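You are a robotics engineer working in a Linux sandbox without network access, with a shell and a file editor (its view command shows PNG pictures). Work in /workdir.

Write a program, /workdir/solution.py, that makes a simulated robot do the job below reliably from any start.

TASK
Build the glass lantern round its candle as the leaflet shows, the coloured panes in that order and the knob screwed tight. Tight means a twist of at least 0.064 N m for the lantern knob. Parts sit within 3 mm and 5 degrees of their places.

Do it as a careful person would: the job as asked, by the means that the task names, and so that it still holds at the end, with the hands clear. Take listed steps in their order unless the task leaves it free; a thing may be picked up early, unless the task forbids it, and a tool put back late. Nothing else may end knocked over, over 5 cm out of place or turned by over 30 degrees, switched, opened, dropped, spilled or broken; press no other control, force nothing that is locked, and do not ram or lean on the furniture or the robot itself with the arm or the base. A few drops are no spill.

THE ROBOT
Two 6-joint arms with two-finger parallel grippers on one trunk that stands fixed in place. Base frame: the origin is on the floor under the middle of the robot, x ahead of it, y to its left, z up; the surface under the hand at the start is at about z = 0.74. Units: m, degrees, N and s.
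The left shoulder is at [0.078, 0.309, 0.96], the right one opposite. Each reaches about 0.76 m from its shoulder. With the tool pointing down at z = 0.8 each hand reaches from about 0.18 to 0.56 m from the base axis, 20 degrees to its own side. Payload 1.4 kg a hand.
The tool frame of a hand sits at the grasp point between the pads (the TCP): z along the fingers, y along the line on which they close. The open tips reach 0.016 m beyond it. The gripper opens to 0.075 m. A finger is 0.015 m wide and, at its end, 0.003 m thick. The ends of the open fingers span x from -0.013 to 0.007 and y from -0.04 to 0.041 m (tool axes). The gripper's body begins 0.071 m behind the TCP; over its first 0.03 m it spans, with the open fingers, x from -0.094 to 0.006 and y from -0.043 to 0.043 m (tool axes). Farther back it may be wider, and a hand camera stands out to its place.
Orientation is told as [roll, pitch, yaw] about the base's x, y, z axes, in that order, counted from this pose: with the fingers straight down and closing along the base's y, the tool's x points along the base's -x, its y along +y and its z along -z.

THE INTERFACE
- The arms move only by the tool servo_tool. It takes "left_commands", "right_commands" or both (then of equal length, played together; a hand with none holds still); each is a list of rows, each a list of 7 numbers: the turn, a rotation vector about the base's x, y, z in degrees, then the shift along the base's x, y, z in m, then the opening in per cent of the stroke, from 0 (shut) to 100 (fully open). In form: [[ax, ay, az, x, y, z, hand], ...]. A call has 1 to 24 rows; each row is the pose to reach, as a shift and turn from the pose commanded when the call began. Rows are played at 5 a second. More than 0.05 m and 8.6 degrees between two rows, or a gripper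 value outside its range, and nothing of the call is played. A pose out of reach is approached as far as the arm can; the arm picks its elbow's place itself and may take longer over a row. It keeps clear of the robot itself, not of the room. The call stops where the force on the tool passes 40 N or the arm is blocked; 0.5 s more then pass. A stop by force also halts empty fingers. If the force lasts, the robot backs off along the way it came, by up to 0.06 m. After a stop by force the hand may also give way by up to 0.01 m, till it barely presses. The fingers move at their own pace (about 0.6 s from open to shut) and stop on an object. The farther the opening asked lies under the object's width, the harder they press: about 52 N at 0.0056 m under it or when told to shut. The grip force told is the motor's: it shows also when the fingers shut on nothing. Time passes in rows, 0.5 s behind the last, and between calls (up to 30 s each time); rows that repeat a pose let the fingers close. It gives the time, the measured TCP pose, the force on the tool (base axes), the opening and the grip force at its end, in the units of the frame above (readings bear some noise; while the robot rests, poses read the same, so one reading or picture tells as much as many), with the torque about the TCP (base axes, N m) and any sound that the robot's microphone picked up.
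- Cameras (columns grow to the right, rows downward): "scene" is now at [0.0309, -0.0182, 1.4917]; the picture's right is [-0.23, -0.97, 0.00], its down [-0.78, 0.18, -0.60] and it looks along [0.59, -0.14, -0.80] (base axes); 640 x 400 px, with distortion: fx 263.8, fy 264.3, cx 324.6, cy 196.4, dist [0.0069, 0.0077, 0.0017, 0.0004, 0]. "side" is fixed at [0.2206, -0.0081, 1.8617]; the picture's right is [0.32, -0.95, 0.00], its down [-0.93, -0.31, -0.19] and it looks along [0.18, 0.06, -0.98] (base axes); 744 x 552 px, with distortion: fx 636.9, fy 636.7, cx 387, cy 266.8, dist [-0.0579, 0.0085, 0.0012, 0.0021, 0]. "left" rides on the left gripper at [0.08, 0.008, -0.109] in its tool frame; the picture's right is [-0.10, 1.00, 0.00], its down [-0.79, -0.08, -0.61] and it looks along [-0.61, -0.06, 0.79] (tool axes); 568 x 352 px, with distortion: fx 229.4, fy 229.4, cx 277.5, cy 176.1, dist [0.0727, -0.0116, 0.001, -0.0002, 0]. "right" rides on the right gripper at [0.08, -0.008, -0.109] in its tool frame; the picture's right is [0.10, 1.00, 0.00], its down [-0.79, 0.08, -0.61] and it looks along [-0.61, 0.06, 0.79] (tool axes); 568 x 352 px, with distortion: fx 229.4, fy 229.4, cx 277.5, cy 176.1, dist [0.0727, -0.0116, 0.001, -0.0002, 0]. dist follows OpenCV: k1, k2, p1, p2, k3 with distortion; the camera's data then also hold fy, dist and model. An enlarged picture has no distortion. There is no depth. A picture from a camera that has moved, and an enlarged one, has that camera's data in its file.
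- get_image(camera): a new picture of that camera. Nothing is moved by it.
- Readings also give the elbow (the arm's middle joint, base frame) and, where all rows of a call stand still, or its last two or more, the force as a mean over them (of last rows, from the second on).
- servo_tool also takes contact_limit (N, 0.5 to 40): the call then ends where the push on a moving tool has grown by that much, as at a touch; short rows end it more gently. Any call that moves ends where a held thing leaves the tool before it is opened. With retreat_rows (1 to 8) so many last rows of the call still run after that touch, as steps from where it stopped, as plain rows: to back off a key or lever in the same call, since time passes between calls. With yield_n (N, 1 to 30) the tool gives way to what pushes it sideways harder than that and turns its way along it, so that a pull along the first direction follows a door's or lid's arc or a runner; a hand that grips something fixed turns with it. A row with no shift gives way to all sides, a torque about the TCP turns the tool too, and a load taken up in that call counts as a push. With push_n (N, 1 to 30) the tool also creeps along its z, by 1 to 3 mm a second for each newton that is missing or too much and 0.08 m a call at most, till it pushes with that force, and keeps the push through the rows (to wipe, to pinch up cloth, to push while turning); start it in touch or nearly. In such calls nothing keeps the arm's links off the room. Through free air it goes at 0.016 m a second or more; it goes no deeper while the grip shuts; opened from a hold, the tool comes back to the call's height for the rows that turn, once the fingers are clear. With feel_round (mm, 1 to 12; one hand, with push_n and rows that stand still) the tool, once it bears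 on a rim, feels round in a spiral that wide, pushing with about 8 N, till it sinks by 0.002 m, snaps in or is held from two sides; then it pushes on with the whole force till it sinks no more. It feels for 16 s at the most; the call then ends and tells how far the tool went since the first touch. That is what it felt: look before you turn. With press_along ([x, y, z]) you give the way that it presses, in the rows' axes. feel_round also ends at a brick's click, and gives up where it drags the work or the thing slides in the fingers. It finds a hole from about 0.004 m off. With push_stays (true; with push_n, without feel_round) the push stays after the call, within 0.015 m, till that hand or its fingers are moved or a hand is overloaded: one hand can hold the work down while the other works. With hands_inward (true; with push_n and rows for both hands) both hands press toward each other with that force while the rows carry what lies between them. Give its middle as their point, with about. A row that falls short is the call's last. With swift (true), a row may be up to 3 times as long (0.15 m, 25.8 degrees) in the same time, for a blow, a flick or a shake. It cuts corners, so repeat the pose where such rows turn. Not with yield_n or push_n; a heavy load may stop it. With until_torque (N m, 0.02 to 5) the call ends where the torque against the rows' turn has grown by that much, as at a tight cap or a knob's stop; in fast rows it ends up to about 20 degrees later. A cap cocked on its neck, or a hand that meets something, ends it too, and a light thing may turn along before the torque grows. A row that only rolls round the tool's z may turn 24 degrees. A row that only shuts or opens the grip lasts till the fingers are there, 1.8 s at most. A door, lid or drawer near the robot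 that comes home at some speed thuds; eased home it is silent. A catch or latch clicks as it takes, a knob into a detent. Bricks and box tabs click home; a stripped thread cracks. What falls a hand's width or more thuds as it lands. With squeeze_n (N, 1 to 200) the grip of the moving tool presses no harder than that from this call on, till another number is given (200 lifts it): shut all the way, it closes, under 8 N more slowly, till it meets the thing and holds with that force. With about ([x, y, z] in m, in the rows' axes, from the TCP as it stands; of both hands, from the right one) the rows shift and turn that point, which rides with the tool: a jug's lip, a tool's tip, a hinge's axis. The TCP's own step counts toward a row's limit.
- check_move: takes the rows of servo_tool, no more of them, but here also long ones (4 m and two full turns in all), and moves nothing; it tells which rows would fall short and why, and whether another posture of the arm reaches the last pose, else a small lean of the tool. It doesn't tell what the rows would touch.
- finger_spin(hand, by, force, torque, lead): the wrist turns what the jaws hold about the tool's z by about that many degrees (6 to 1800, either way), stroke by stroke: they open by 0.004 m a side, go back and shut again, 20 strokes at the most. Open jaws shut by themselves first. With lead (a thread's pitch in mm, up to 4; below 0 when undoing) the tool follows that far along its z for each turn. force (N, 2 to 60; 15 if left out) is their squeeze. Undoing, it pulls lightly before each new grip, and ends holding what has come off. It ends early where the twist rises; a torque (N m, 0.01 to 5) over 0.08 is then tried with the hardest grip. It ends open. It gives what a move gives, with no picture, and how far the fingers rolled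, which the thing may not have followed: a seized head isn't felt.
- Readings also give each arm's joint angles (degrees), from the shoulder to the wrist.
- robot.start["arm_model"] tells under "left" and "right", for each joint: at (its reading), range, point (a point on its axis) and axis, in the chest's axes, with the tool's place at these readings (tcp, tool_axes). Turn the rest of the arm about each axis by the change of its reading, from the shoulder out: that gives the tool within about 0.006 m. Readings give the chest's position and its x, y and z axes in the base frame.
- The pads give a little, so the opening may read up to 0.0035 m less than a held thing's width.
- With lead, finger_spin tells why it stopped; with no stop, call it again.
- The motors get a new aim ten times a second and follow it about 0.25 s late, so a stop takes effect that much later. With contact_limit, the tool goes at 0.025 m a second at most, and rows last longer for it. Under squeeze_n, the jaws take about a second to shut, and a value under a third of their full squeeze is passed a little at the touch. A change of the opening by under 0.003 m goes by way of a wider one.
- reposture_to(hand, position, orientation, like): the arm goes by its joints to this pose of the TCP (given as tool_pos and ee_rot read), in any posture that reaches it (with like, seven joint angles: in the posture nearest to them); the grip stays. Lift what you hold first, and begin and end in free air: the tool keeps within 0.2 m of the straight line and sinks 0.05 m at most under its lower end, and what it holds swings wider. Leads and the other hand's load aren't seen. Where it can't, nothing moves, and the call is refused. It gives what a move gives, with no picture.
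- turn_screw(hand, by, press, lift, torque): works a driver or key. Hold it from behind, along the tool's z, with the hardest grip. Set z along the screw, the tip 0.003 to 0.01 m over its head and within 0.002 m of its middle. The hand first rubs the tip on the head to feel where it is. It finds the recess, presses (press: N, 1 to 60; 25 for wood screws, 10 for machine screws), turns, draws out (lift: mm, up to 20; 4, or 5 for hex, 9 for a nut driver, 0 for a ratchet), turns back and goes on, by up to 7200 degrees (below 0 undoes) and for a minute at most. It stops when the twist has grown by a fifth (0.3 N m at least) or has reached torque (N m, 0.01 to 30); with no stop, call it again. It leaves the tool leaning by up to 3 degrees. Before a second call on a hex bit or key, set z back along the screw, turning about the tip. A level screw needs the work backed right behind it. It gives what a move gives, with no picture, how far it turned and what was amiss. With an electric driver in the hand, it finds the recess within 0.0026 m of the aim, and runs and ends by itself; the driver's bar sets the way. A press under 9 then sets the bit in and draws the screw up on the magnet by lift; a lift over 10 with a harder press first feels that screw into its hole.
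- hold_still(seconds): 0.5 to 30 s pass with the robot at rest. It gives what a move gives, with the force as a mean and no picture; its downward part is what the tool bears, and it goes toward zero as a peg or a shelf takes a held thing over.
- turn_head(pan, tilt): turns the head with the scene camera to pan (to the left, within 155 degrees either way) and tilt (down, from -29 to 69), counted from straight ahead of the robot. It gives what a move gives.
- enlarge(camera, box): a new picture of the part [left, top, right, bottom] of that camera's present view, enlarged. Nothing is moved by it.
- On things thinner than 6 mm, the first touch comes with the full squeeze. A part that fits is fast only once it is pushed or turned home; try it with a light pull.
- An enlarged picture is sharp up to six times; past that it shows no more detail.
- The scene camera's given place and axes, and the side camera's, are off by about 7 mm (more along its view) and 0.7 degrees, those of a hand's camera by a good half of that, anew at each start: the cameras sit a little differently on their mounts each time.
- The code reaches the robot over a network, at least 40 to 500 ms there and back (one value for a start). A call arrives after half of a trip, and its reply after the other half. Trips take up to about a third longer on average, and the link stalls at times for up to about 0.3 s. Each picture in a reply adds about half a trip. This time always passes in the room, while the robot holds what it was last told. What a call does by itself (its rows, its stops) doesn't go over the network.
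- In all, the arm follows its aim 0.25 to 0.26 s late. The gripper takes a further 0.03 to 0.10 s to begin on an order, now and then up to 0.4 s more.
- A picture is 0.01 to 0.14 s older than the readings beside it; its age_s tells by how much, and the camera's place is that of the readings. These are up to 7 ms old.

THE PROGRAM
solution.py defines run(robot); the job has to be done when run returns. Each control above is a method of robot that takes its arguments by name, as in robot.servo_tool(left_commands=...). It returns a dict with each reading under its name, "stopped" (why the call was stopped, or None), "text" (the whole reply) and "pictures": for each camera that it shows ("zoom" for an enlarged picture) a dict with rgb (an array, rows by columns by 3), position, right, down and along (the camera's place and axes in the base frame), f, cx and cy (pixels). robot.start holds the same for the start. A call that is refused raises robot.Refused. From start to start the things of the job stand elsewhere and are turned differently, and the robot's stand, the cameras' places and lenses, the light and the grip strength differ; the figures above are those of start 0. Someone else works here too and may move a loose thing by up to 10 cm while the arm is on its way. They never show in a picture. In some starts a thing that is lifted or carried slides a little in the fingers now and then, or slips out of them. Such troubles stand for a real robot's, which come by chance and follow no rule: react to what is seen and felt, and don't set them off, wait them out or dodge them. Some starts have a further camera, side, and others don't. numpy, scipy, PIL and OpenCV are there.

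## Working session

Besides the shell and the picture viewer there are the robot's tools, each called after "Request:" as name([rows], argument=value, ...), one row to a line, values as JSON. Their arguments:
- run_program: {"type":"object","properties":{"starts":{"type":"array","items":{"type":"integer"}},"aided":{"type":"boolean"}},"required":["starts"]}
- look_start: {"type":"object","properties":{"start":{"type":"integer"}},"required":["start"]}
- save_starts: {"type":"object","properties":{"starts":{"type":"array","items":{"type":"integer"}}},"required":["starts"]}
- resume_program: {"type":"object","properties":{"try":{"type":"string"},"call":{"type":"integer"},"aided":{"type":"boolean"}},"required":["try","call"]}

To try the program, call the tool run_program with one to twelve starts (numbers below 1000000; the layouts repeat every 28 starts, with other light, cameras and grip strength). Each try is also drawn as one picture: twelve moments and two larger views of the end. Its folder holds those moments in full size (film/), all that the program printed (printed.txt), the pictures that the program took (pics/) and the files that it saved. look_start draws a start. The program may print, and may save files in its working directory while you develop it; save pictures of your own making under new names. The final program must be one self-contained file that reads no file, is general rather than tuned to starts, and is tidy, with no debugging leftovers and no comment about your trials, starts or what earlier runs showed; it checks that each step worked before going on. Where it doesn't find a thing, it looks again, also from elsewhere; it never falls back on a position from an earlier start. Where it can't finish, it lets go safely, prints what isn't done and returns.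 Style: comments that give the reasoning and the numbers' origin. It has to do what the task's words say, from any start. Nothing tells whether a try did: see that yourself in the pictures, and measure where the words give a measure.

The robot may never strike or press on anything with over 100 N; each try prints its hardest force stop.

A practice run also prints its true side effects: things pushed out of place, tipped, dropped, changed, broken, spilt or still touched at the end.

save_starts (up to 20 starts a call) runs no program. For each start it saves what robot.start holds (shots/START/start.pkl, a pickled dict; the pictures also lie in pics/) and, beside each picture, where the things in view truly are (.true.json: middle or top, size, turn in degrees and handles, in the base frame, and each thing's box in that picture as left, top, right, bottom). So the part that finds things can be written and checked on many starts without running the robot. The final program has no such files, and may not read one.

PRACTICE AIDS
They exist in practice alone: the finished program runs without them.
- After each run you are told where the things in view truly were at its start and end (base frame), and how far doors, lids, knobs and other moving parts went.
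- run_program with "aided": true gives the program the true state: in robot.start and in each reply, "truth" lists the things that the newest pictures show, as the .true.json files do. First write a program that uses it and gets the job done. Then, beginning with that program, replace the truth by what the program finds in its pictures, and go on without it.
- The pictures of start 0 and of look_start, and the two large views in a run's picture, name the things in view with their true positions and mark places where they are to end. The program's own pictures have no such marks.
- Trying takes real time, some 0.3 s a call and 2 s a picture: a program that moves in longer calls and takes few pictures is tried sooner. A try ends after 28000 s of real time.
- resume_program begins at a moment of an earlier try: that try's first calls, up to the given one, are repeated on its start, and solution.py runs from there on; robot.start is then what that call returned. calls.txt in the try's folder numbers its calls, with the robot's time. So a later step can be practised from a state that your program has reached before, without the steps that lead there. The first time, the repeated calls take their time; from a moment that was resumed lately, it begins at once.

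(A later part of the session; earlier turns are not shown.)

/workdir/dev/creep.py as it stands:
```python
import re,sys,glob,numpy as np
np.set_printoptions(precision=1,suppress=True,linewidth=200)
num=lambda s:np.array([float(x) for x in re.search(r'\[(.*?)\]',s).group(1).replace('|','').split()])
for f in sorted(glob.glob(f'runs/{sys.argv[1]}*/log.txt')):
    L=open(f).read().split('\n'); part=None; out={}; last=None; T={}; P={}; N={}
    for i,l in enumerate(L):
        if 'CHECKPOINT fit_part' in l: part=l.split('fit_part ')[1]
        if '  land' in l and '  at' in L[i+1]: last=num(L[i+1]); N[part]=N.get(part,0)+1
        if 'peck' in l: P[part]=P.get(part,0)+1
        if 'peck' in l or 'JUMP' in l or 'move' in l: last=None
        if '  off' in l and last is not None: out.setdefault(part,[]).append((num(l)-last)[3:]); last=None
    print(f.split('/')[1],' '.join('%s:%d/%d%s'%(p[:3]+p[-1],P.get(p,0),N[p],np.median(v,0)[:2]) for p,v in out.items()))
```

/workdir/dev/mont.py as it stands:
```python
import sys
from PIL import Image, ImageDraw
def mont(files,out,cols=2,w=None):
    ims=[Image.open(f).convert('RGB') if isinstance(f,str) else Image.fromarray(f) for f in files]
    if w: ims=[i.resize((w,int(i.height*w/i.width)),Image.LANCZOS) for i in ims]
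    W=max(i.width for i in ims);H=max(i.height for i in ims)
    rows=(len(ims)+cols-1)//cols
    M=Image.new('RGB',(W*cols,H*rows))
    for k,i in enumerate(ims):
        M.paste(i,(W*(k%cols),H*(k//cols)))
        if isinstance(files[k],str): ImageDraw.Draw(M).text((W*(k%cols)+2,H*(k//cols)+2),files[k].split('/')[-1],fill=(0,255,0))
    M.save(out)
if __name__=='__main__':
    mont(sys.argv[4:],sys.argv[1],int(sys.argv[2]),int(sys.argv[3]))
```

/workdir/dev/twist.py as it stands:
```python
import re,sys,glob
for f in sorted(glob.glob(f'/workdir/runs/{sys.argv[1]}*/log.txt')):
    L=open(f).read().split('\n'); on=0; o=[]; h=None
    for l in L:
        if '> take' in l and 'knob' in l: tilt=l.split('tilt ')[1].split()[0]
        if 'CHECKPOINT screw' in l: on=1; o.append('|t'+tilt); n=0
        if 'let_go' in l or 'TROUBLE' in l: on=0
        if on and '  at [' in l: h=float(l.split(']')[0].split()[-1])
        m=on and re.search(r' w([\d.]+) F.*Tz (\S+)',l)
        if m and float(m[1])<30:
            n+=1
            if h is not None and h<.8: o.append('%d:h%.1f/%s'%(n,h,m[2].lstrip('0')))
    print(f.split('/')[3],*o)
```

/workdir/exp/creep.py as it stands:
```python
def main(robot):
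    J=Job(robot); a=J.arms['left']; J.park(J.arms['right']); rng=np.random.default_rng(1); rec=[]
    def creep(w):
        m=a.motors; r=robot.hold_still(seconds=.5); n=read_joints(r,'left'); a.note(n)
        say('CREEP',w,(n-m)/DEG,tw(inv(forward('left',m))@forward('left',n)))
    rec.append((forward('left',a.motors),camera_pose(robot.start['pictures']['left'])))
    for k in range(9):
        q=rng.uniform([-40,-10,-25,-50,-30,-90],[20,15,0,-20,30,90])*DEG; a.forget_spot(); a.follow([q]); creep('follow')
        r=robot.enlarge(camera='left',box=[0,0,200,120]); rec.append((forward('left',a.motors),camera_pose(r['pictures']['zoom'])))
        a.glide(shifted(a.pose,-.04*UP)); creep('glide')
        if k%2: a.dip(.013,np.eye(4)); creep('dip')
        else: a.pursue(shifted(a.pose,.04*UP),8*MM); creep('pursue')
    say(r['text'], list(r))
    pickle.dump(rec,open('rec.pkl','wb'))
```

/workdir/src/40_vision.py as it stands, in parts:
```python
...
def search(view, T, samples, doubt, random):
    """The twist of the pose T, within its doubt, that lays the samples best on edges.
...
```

```bash
cd /workdir; grep -E "TROUBLE" runs/029*/log.txt | cut -c6-150 | head -12; n=$(grep -m1 TROUBLE runs/029_start128/log.txt | cut -d' ' -f1); awk -v a=$((n-16)) -v b=$((n+24)) '$1>=a && $1<=b' runs/029_start128/log.txt | sed -E 's/ dq.*//; s/ trim.*//; s/(base|post_[0-9]):([0-9.\/]*)\[[^]]*\]/\1:\2/g' | cut -c1-250
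```

```text
029_start113/log.txt:112 t174 TROUBLE in fit_part candle : something has been moved
029_start116/log.txt:126 t235 TROUBLE in fit_part candle : the right arm stopped in row 12 (right hand): the held thing left the tool; the comman
029_start118/log.txt:68 t108 TROUBLE in shift_base : the right arm stopped in row 6 (right hand): the held thing left the tool; the commanded pos
029_start121/log.txt:545 t896 TROUBLE in fit_part knob : the knob is not where it was
029_start125/log.txt:137 t247 TROUBLE in fit_part post 2 : something has been moved
029_start125/log.txt:566 t946 TROUBLE in screw left knob : the roof has come off its pins
029_start128/log.txt:493 t919 TROUBLE in fit_part yellow pane : the yellow pane does not sit right
029_start128/log.txt:508 t948 TROUBLE in fit_part yellow pane : the yellow pane is not where it was
029_start128/log.txt:524 t978 TROUBLE in fit_part yellow pane : the yellow pane is not where it was
029_start128/log.txt:540 t1009 TROUBLE in fit_part yellow pane : the yellow pane is not where it was
029_start128/log.txt:556 t1040 TROUBLE in fit_part yellow pane : the yellow pane is not where it was
029_start128/log.txt:572 t1070 TROUBLE in fit_part yellow pane : the yellow pane is not where it was
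477 t887   look scene base:1.00/143 post_4:0.93/157 post_3:0.99/158 yellow_pane:0.99/84[-0.0 -0.0 -0.0 | 0.1 -0.0 0.1]
477 t887   off [0.3 0.1 0.1 | -0.1 0.6 130.7] mis 43.44 sd [0.07 0.1  0.14 0.12 0.14 0.25]
478 t894   land .234.6 [0.3 -0.0 -0.1 | -0.4 -0.1 -0.2]
478 t894   at [0.3 -0.0 -0.1 | -0.4 -0.1 128.8] F[1.6, -0.3, -0.4]
479 t894   look left base:1.00/16 post_4:1.00/63 post_3:None yellow_pane:0.96/78[0.0 0.0 0.0 | -0.0 0.0 0.0]
480 t894   look scene base:1.00/143 post_4:0.93/156 post_3:1.00/159 yellow_pane:0.99/85[-0.0 -0.0 -0.0 | 0.0 0.0 -0.0]
480 t894   off [0.4 -0.0 -0.0 | -0.3 -0.0 128.8] mis 42.82 sd [0.06 0.09 0.13 0.11 0.13 0.22]
480 t894   peck
481 t898   at [-0.2 0.5 -0.0 | 0.1 0.4 115.7] F[1.2, -0.4, 0.6]
482 t898   look left base:1.00/15 post_4:1.00/46 post_3:None yellow_pane:0.97/72[0.0 0.0 0.0 | -0.1 0.0 0.0]
483 t898   look scene base:1.00/145 post_4:0.95/165 post_3:1.00/167 yellow_pane:0.97/77[-0.0 -0.1 -0.0 | -0.1 -0.0 0.1]
483 t898   off [-0.2 0.4 0.0 | 0.2 0.5 115.8] mis 38.46 sd [0.09 0.19 0.15 0.21 0.16 0.39]
483 t898 > lower left yellow pane
484 t902   pursue l [319  12 961] err [0.3 0.8 4.9] [-0.6 -0.3  0.3] F [1.2, -0.1, -0.7] [0.01, 0.03, -0.02]
485 t904   pursue l [319  13 936] err [-0.1  1.7  0.1] [-0.1 -0.1  0. ] F [0.6, 0.0, -0.8] [0.02, 0.02, 0.0]
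486 t907   pursue l [320  11 914] err [ 1.2 -0.3  3.1] [-0.2 -0.2 -0.1] F [0.1, 0.7, -0.1] [0.03, 0.04, -0.02]
487 t910   pursue l [319  10 889] err [ 0.6 -1.1 -0.3] [-0.1 -0.1 -0.1] F [0.4, 0.3, 0.6] [-0.01, -0.03, 0.0]
488 t913   pursue l [319  11 866] err [ 0.4 -0.6  2.4] [-0.3 -0.4 -0.1] F [0.5, -0.1, 2.1] [0.14, 0.04, 0.01]
488 t913 > let_go left yellow pane base
489 t915   move l [319  11 867] err [ 0.1 -0.1  0.6]
490 t916   at [-0.4 0.3 0.1 | -1.6 -0.8 1.8]
491 t919   move l [317  18 918] err [-2.6 -1.3 -7. ]
492 t919   look left base:1.00/16 post_4:0.98/56 post_3:1.00/108 yellow_pane:1.00/26[0.2 -0.0 -0.2 | 0.0 -0.1 -0.3]
493 t919   look scene base:0.95/122 post_4:0.98/153 post_3:0.98/116 yellow_pane:1.00/18[-0.1 -0.5 0.1 | 0.1 0.1 -5.5]
493 t919   off [-0.2 -0.2 -0.1 | -1.3 -0.9 -5.2] mis 1.87 sd [0.48 0.82 0.23 1.15 1.02 0.47]
493 t919 TROUBLE in fit_part yellow pane : the yellow pane does not sit right
493 t919 CHECKPOINT recover
494 t922   move l [317  18 918] err [-0.3  0.3  0.4]
496 t926   move l [315  26 969] err [-2.  -0.6 -7.1]
497 t926   look scene base:1.00/61 pane_holder:None post_holder:0.99/95[0.0 -0.0 0.0 | 0.0 -0.0 0.0] roof:0.96/326[0.0 -0.0 0.0 | -0.0 0.0 0.0] knob:0.63/142[0.0 0.0 0.0 | 0.0 0.0 -0.0]
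498 t926   look scene pane_holder:None
500 t934   move l [ 193  535 1070] err [ 2.3 -0.9  0.1]
501 t934   look scene base:0.97/68 pane_holder:0.99/87[0.0 -0.0 0.1 | -0.5 -0.1 -0.0] post_holder:0.99/95[0.0 -0.0 -0.0 | 0.0 0.0 0.0] roof:0.96/326[0.0 -0.0 0.0 | -0.0 0.0 0.0] knob:0.65/142[0.0 0.0 0.0 | 0.0 0.0 -0.0]
501 t934 > locate yellow pane
502 t934   look scene yellow_pane:1.00/42[-0.0 0.0 0.3 | -0.0 0.0 -0.0]
502 t934 CHECKPOINT fit_part yellow pane
503 t934   look scene base:0.97/68 pane_holder:0.99/88[0.0 -0.0 0.0 | -0.0 -0.0 -0.0] post_holder:0.99/96[0.0 -0.0 -0.0 | 0.0 -0.0 0.0] roof:0.96/328[0.0 -0.0 0.0 | -0.0 0.0 0.0] knob:0.61/142[0.0 0.0 0.0 | 0.0 0.0 -0.0]
503 t934 > take left yellow pane ease 0.86 tilt 30 pad [ 0. -0. 95.] q [-43.  21.  21. -62. -23. -44.]
505 t944   move l [323  19 921] err [ 3.5 -0.3  4.4]
506 t944   look left yellow_pane:1.00/22[0.0 0.0 -0.1 | 0.0 -0.2 -0.0]
507 t948   move l [319  10 860] err [-1.   0.7  1. ]
508 t948   look left yellow_pane:None
508 t948 TROUBLE in fit_part yellow pane : the yellow pane is not where it was
508 t948 CHECKPOINT recover
509 t950   move l [319  10 860] err [ 0.1 -0.3  0.2]
511 t954   move l [317  19 912] err [-2.3 -1.1 -5.8]
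512 t956   move l [318  19 961] err [-1.4 -0.4 -6.5]
513 t956   look scene base:1.00/60 pane_holder:None post_holder:1.00/96[0.0 -0.0 0.0 | 0.0 -0.0 0.0] roof:0.96/328[0.0 -0.0 0.0 | -0.0 0.0 0.0] knob:0.60/142[0.0 0.0 0.0 | 0.0 0.0 -0.0]
514 t956   look scene pane_holder:None
516 t965   move l [ 194  536 1070] err [ 3.2  0.1 -0.6]
517 t965   look scene base:1.00/68 pane_holder:0.99/88[0.0 -0.0 0.0 | -0.0 -0.0 -0.0] post_holder:0.99/96[0.0 -0.0 -0.0 | 0.0 -0.0 0.0] roof:0.95/328[0.0 -0.0 0.0 | -0.0 0.0 0.0] knob:0.62/142[0.0 0.0 0.0 | 0.0 0.0 -0.0]
517 t965 > locate yellow pane
```

```bash
cd /workdir; d=runs/029_start128/dbg; e=runs/029_start125/dbg; python3 dev/mont.py view/m.jpg 3 568 $d/0492.jpg $d/0493.jpg $d/0502.jpg $d/0508.jpg $e/0565.jpg $e/0566.jpg; awk '$1>=556 && $1<=590' runs/029_start125/log.txt | sed -E 's/ dq.* w/ w/; s/ trim.*//' | cut -c1-250
```

```text
556 t932   look left base:None roof:0.93/300[-0.0 0.0 0.0 | -0.2 0.0 -0.1] knob:0.74/99[0.0 -0.0 -0.0 | 0.0 -0.0 -0.0]
557 t932   look scene base:0.92/25[-0.0 0.0 0.0 | -0.0 -0.0 -0.0] roof:0.82/386[-0.0 -0.0 0.0 | 0.0 -0.0 0.0] knob:None
557 t932   at [0.1 -0.1 -0.4 | 2.7 -0.8 3.0]
557 t932   off [-0.1 0.4 3.4 | -0.1 -0.8 14.3] mis 4.76 sd [0.24 0.21 3.34 0.18 0.19 0.11]
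557 t932   peck
558 t934   at [-1.3 0.2 2.9 | 2.0 0.8 6.5] F[-0.1, -1.4, 2.0]
559 t934   look left base:None roof:0.88/288[0.0 -0.0 0.2 | -0.8 0.8 0.2] JUMP-roof:0.94/291[0.5 -0.8 -0.0 | -1.1 -0.8 0.4] knob:0.72/99[0.0 0.0 0.0 | 0.2 -0.2 0.0]
560 t934   look scene base:0.93/27[-0.0 0.0 -0.0 | -0.0 -0.0 -0.0] roof:0.80/357[-0.2 -0.0 0.0 | -0.1 1.1 0.1] knob:None
560 t934   off [-0.5 -0.1 3.0 | 1.3 -1.3 6.3] mis 2.16 sd [0.38 0.36 3.34 0.33 0.36 0.15]
560 t934 CHECKPOINT screw left knob
562 t941   move l [504 103 979] err [-2.4 -2.   0.5] w27.6 F [0.9, -1.5, 0.1] Tz 0.01
564 t946   move l [505  98 984] err [-1.4  1.9  3.2] w53.4 F [-1.5, 0.6, -0.7] Tz -0.01
565 t946   look left base:None roof:0.95/296[-0.3 0.6 -0.8 | -0.3 -1.3 -1.1] knob:0.91/129[0.2 -0.3 0.0 | 0.1 -0.3 -0.7]
566 t946   look scene base:0.93/28[-0.0 0.0 0.0 | -0.0 -0.0 -0.0] roof:0.81/431[-0.1 0.1 -0.0 | -1.0 -0.9 -0.2] knob:None
566 t946   at [0.2 -0.6 -1.1 | 1.9 -1.7 3.3]
566 t946 TROUBLE in screw left knob : the roof has come off its pins
566 t946 CHECKPOINT recover
567 t949   move l [505  98 984] err [-0.1 -0.  -0.8] w53.4 F [0.7, 0.0, -0.1] Tz -0.01
569 t949   look scene base:0.99/74[-0.0 0.0 -0.0 | 0.0 -0.0 -0.0] pane_holder:0.94/36[0.0 0.0 0.0 | -0.0 -0.0 -0.0] post_holder:0.93/92[0.0 -0.0 0.0 | -0.0 0.0 0.0]
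571 t957   move l [ 208  538 1065] err [-0.   2.2 -1.4] w53.4 F [0.8, 0.7, 0.4] Tz 0.04
572 t957   look scene base:0.99/74[-0.0 0.0 -0.0 | 0.0 -0.0 -0.0] pane_holder:0.97/116[0.0 0.0 -0.0 | 0.0 -0.0 0.0] post_holder:0.97/122[0.0 -0.0 0.0 | -0.0 0.0 0.0]
572 t957 > locate roof
573 t957   look scene roof:0.85/585[-0.3 0.6 0.0 | -0.2 -0.5 0.0]
573 t957   at [-0.0 -0.0 -1.0 | 1.6 -2.2 3.3]
573 t957 > locate knob
574 t957   look scene knob:0.82/142[0.4 0.1 -0.0 | -0.4 -0.3 -1.8]
574 t957 CHECKPOINT fit_part roof
575 t957   look scene base:0.99/74[-0.0 0.0 -0.0 | 0.0 -0.0 -0.0] pane_holder:0.97/116[0.0 -0.0 -0.0 | 0.0 -0.0 0.0] post_holder:0.97/122[0.0 -0.0 0.0 | -0.0 0.0 0.0]
575 t957 > take left roof ease 0.85 tilt 35 pad [ 0.  0. 55.] q [-31.  33. -18. -36.  27.  49.]
577 t964   move l [ 488   89 1012] err [-4.4 -2.   5.1] w50.9 F [-1.0, 1.5, 0.2] Tz -0.04
578 t964   look left roof:0.95/347[-0.1 0.1 -0.0 | -0.2 -0.1 -1.0]
579 t968   move l [503  95 952] err [-0.1 -0.5  1.6] w50.9 F [0.1, 0.3, -0.7] Tz 0.0
580 t968   look left roof:0.93/423[-0.0 0.0 0.1 | -0.2 0.2 -0.6]
581 t969   at [0.0 -0.0 -1.0 | 1.7 -1.9 2.8] F[-1.4, -0.7, 0.9]
582 t972   pursue l [499  96 971] err [ -4.    1.3 -13.4] [ 0.6  2.  -0.2] F [-1.6, -0.3, -3.9] [-0.03, -0.02, -0.01]
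583 t974   pursue l [503  94 980] err [-0.1 -1.  -4.5] [ 0.   1.  -0.1] F [-0.6, 0.9, -3.9] [0.0, -0.01, 0.0]
583 t974 CHECKPOINT enter left roof
584 t974   look scene roof:0.88/345[-0.1 -0.1 -0.1 | 0.7 -0.4 -0.4]
585 t974   look left roof:0.94/398[0.1 -0.0 0.0 | 0.0 0.3 0.3]
586 t979   move l [ 506  102 1001] err [-0.6 -2.2  6.9] w32.9 F [-1.1, 0.3, -2.7] Tz 0.06
587 t979   look scene base:1.00/70[-0.0 0.0 -0.1 | 0.2 -0.1 -0.0] post_1:0.96/123[0.0 0.0 0.0 | 0.2 -0.0 0.0] post_3:0.99/97[0.0 -0.0 -0.2 | -0.4 0.0 -0.0] post_2:None post_4:0.88/82[-0.0 0.0 0.1 | 0.2 0.0 -0.0] roof:0.84/356[-0.1 -0.0 0.0 | 0.5 0.0 
588 t979   look left base:None post_1:None post_3:None post_2:None post_4:None roof:0.97/401[0.0 -0.0 -0.1 | -0.1 0.0 -0.6]
588 t979   off [0.4 0.9 -0.2 | 2.2 3.8 52.2] mis 16.79 sd [0.05 0.07 0.11 0.22 0.12 0.22]
589 t985   land 123456 [0.0 -0.0 0.0 | 1.1 -0.4 -0.8]
589 t985   at [0.0 -0.0 0.0 | 1.1 -0.4 22.2] F[1.1, -0.9, -1.9]
590 t985   look left base:None post_1:None post_3:None post_2:None post_4:None roof:0.96/400[0.0 -0.0 -0.0 | 0.0 0.0 -0.0]
```

View /workdir/view/m.jpg

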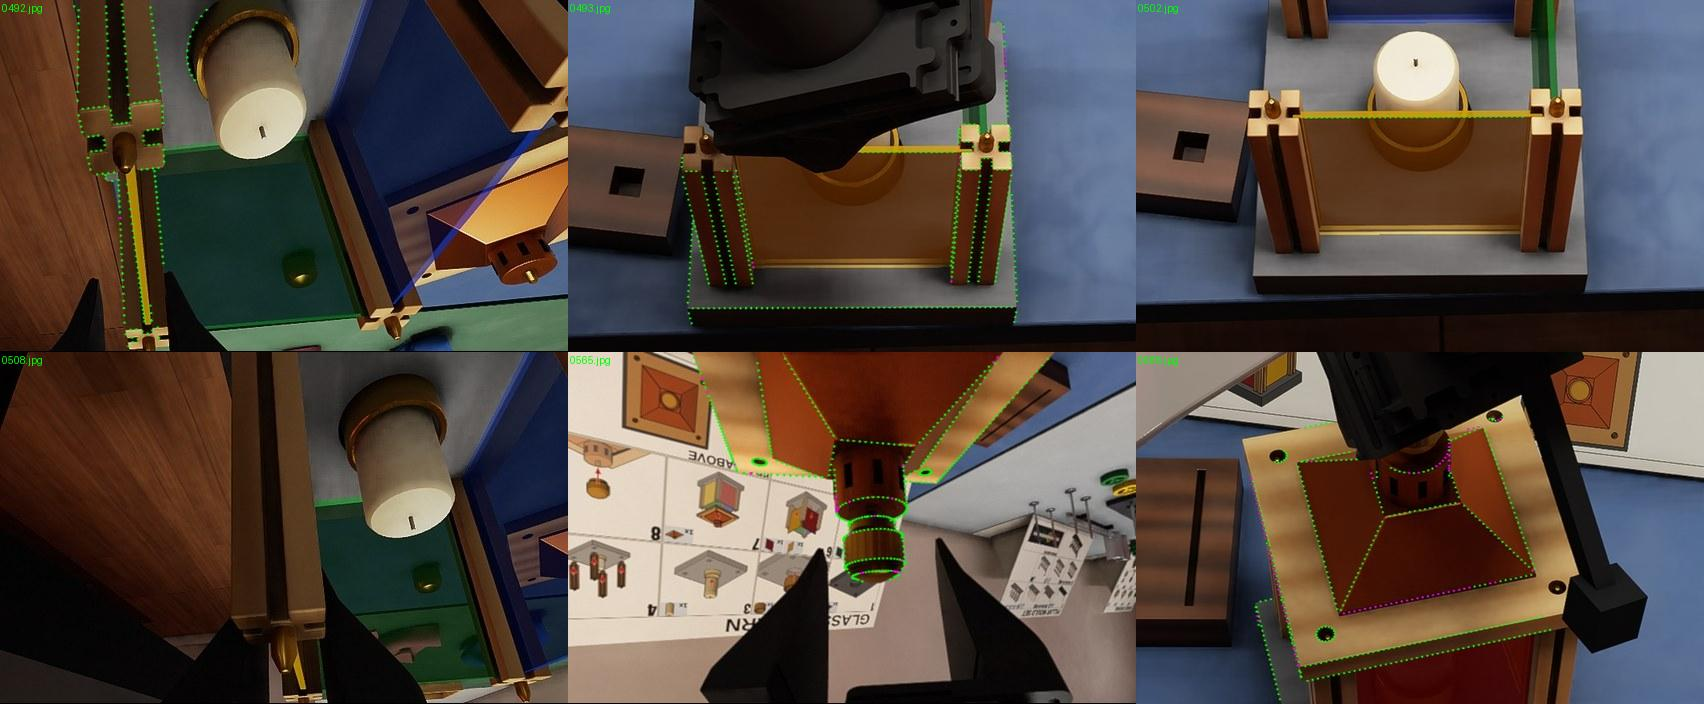

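```bash
cd /workdir; cat > dev/heights.py <<'E'
import re,sys,glob,numpy as np,collections
np.set_printoptions(precision=1,suppress=True,linewidth=220)
num=lambda s:np.array([float(x) for x in re.search(r'\[(.*?)\]',s).group(1).replace('|','').split()])
A=collections.defaultdict(list)
for f in sorted(sum([glob.glob(f'/workdir/runs/{a}*/log.txt') for a in sys.argv[1:]],[])):
    L=open(f).read().split('\n'); o=[]
    for i,l in enumerate(L):
        if '> let_go' in l and l.endswith((' base',' roof')) and len(l.split())>6:
            n=re.search('cup|candle|post|pane|knob|roof',l)[0]
            at=next(x for x in L[i:] if '  at [' in x); off=next(x for x in L[i:] if '  off' in x)
            A[n].append([num(at)[5],num(off)[5],np.hypot(*num(off)[3:5]),float(off.split('mis ')[1].split()[0])])
            if n=='roof': o+=['roof',num(at)[5],num(off)[3:]]
        if 'CHECKPOINT screw' in l or ('> let_go' in l and 'knob roof' in l):
            o+=[[num(x)[3:] for k,x in enumerate(L[:i]) if '  at [' in x and 'look' in L[k-1] and 'F[' not in x][-1]]
    print(f.split('/')[3],*o)
for n,v in A.items(): print(n,len(v),'let go / seen z / seen xy / mis: min,med,95,max',*np.percentile(v,[0,50,95,100],axis=0).T)
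E
python3 dev/heights.py 028 029; python3 dev/twist.py 029; python3 dev/creep.py 029 | sed -E 's/\[[^]]*\]//g'
```

```text
028_start10 roof 6.5 [-0.1  1.1  1.2] [-0.   1.   0.9] [-0.2 -0.1  1. ]
028_start11 roof 1.9 [-0.2  0.1  0.9] [-0.3  0.2  1. ] [-0.3  0.4  1. ]
028_start14 roof 1.5 [-0.4  0.8  0.8] [-0.6  0.7  0.9] [-0.7 -0.2  1. ]
028_start2 roof 3.6 [0.5 0.7 1.1] [0.3 0.7 1.3] [-0.6 -0.3  1.2] [-0.1  0.2  1.1]
028_start23 roof 3.3 [-2.4  1.   1. ] [-2.2  1.   0.7] [-1.8  0.3  0.5]
028_start33 roof 1.7 [ 0.7 -0.3  1.2] [ 0.5 -0.1  1.5] [-0.5  0.5  1.4]
028_start39 roof 0.9 [0.3 0.2 1.3] [0.2 0.2 1.1] [-0.1 -0.4  0.9]
028_start58 roof 1.3 [0.2 0.4 0.6] [-0.   0.3  0.8] [-0.2  0.1  0.6]
029_start113 roof 2.5 [0.3 0.6 0.9] [0.2 0.6 0.9] [-0.7 -0.1  0.9]
029_start115 roof 1.5 [-0.4  0.3  1.1] [-0.7  0.2  1.3] [-0.7  0.2  1.4]
029_start116 roof 3.0 [1.1 0.9 0.5] [1.1 0.9 0.6] [-0.3  0.2  0.7]
029_start118 roof 1.9 [0.7 0.8 0.9] [0.4 0.7 1.1] [-0.4  0.3  0.7]
029_start119 roof 4.0 [0.5 0.9 0.8] [0.4 0.8 0.9] [-0.5  0.1  0.8]
029_start121 roof 1.8 [-1.  -0.5  0.8] [-1.1 -0.6  0.9] [-0.5 -0.1  0.7]
029_start125 roof 5.1 [ 2.7 -0.7  3. ] [ 2.7 -0.8  3. ] roof 1.4 [-0.   1.1  0.2] [ 1.6 -2.2  3.3] [-0.8  0.8  0.2]
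029_start127 roof 4.6 [-0.   0.7  1.4] [0.1 0.6 1.1] [-0.3  0.1  0.8]
029_start128
cup 17 let go / seen z / seen xy / mis: min,med,95,max [ 0.3  4.6  7.5 10.3] [-4.2 -0.4  0.3  0.5] [0.3 1.  1.9 2.2] [0.2 0.4 1.1 1.5]
candle 17 let go / seen z / seen xy / mis: min,med,95,max [0.3 1.1 1.7 2. ] [-0.1  0.5  1.   1.1] [0.2 0.9 1.6 1.9] [0.2 0.4 0.8 0.9]
post 68 let go / seen z / seen xy / mis: min,med,95,max [-0.7  0.5  2.8  7.6] [-1.1  0.1  0.9  0.9] [0.1 0.4 1.4 3.1] [0.  0.2 0.4 1.3]
pane 67 let go / seen z / seen xy / mis: min,med,95,max [-1.3  0.6  1.8  4.8] [-5.2 -0.2  0.7  2. ] [0.1 0.7 2.2 5.1] [0.1 0.4 1.2 1.9]
roof 17 let go / seen z / seen xy / mis: min,med,95,max [0.9 1.9 5.4 6.5] [0.2 0.9 1.7 3. ] [0.2 0.9 2.6 2.8] [0.3 0.5 0.6 0.7]
knob 16 let go / seen z / seen xy / mis: min,med,95,max [0.2 0.9 1.4 1.4] [-0.6  0.   0.2  0.3] [0.1 0.2 0.8 0.9] [0.  0.1 0.3 0.3]
029_start113 |t45 24:h0.6/.03 25:h0.4/.03 26:h0.2/.13 27:h0.0/.15 28:h-0.0/.23
029_start115 |t45 21:h-0.1/.05 25:h0.7/.04 26:h0.4/.22 27:h0.3/.23
029_start116 |t30 21:h0.5/.03 22:h0.2/.09 23:h-0.0/.08 24:h-0.0/.11 25:h-0.1/.15 26:h-0.1/.16
029_start118 |t25 18:h0.6/.04 19:h0.3/.04 20:h-0.0/.14 21:h-0.1/.2
029_start119 |t45 24:h0.6/.03 25:h0.4/.02 26:h0.2/.27 27:h-0.0/.28
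029_start121 |t45 24:h0.5/.05 25:h0.3/.33 26:h0.1/.31
029_start125 |t45 |t60 15:h0.7/.02 16:h0.3/.23 17:h0.1/.33
029_start127 |t35 22:h0.5/.02 23:h0.2/.06 24:h-0.0/.25 25:h-0.1/.3
029_start128
029_start113 cupp:1/5 cane:1/3 pos3:1/2 pos1:1/5 pos2:1/6 pos4:1/2 blue:1/4 gree:1/3 yele:1/8 rede:1/3 roof:1/3 knob:1/4
029_start115 cupp:1/3 cane:1/5 pos4:1/4 pos2:1/4 pos1:1/2 pos3:1/3 blue:1/4 gree:1/4 yele:1/4 rede:1/2 roof:1/3 knob:1/2
029_start116 cupp:1/2 cane:1/3 pos2:1/5 pos3:1/3 pos1:1/3 pos4:2/5 blue:1/6 gree:1/3 yele:1/5 rede:1/8 roof:1/3 knob:1/3
029_start118 cupp:1/4 cane:1/3 pos2:1/3 pos3:1/3 pos4:1/3 pos1:1/4 blue:1/2 gree:1/6 yele:1/3 rede:1/6 roof:1/3 knob:1/2
029_start119 cupp:1/2 cane:1/2 pos2:1/4 pos3:1/2 pos1:1/2 pos4:1/3 blue:1/4 gree:1/6 yele:1/3 rede:1/3 roof:1/5 knob:1/2
029_start121 cupp:1/2 cane:1/2 pos4:1/3 pos3:1/4 pos2:1/5 pos1:1/3 blue:1/5 gree:1/4 yele:1/3 rede:1/4 roof:1/3 knob:1/7
029_start125 cupp:1/3 cane:1/2 pos2:2/7 pos3:1/4 pos4:1/4 pos1:1/2 blue:1/3 gree:1/7 yele:1/3 rede:1/3 roof:3/13 knob:1/5
029_start127 cupp:1/2 cane:1/4 pos2:1/2 pos1:1/2 pos3:1/3 pos4:1/3 blue:1/5 gree:1/2 yele:1/3 rede:1/3 roof:1/4 knob:1/5
029_start128 cupp:1/3 cane:1/3 pos1:2/7 pos2:1/2 pos4:1/3 pos3:1/2 blue:1/3 gree:1/3 yele:1/4
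```

```bash
cd /workdir; wc -l src/*
```

```text
    11 src/00_head.py
   167 src/10_geometry.py
   241 src/20_shapes.py
    96 src/30_belief.py
   206 src/40_vision.py
   230 src/50_arm.py
   331 src/60_scene.py
   138 src/70_kit.py
   228 src/80_plan.py
   452 src/90_job.py
  2100 total
```

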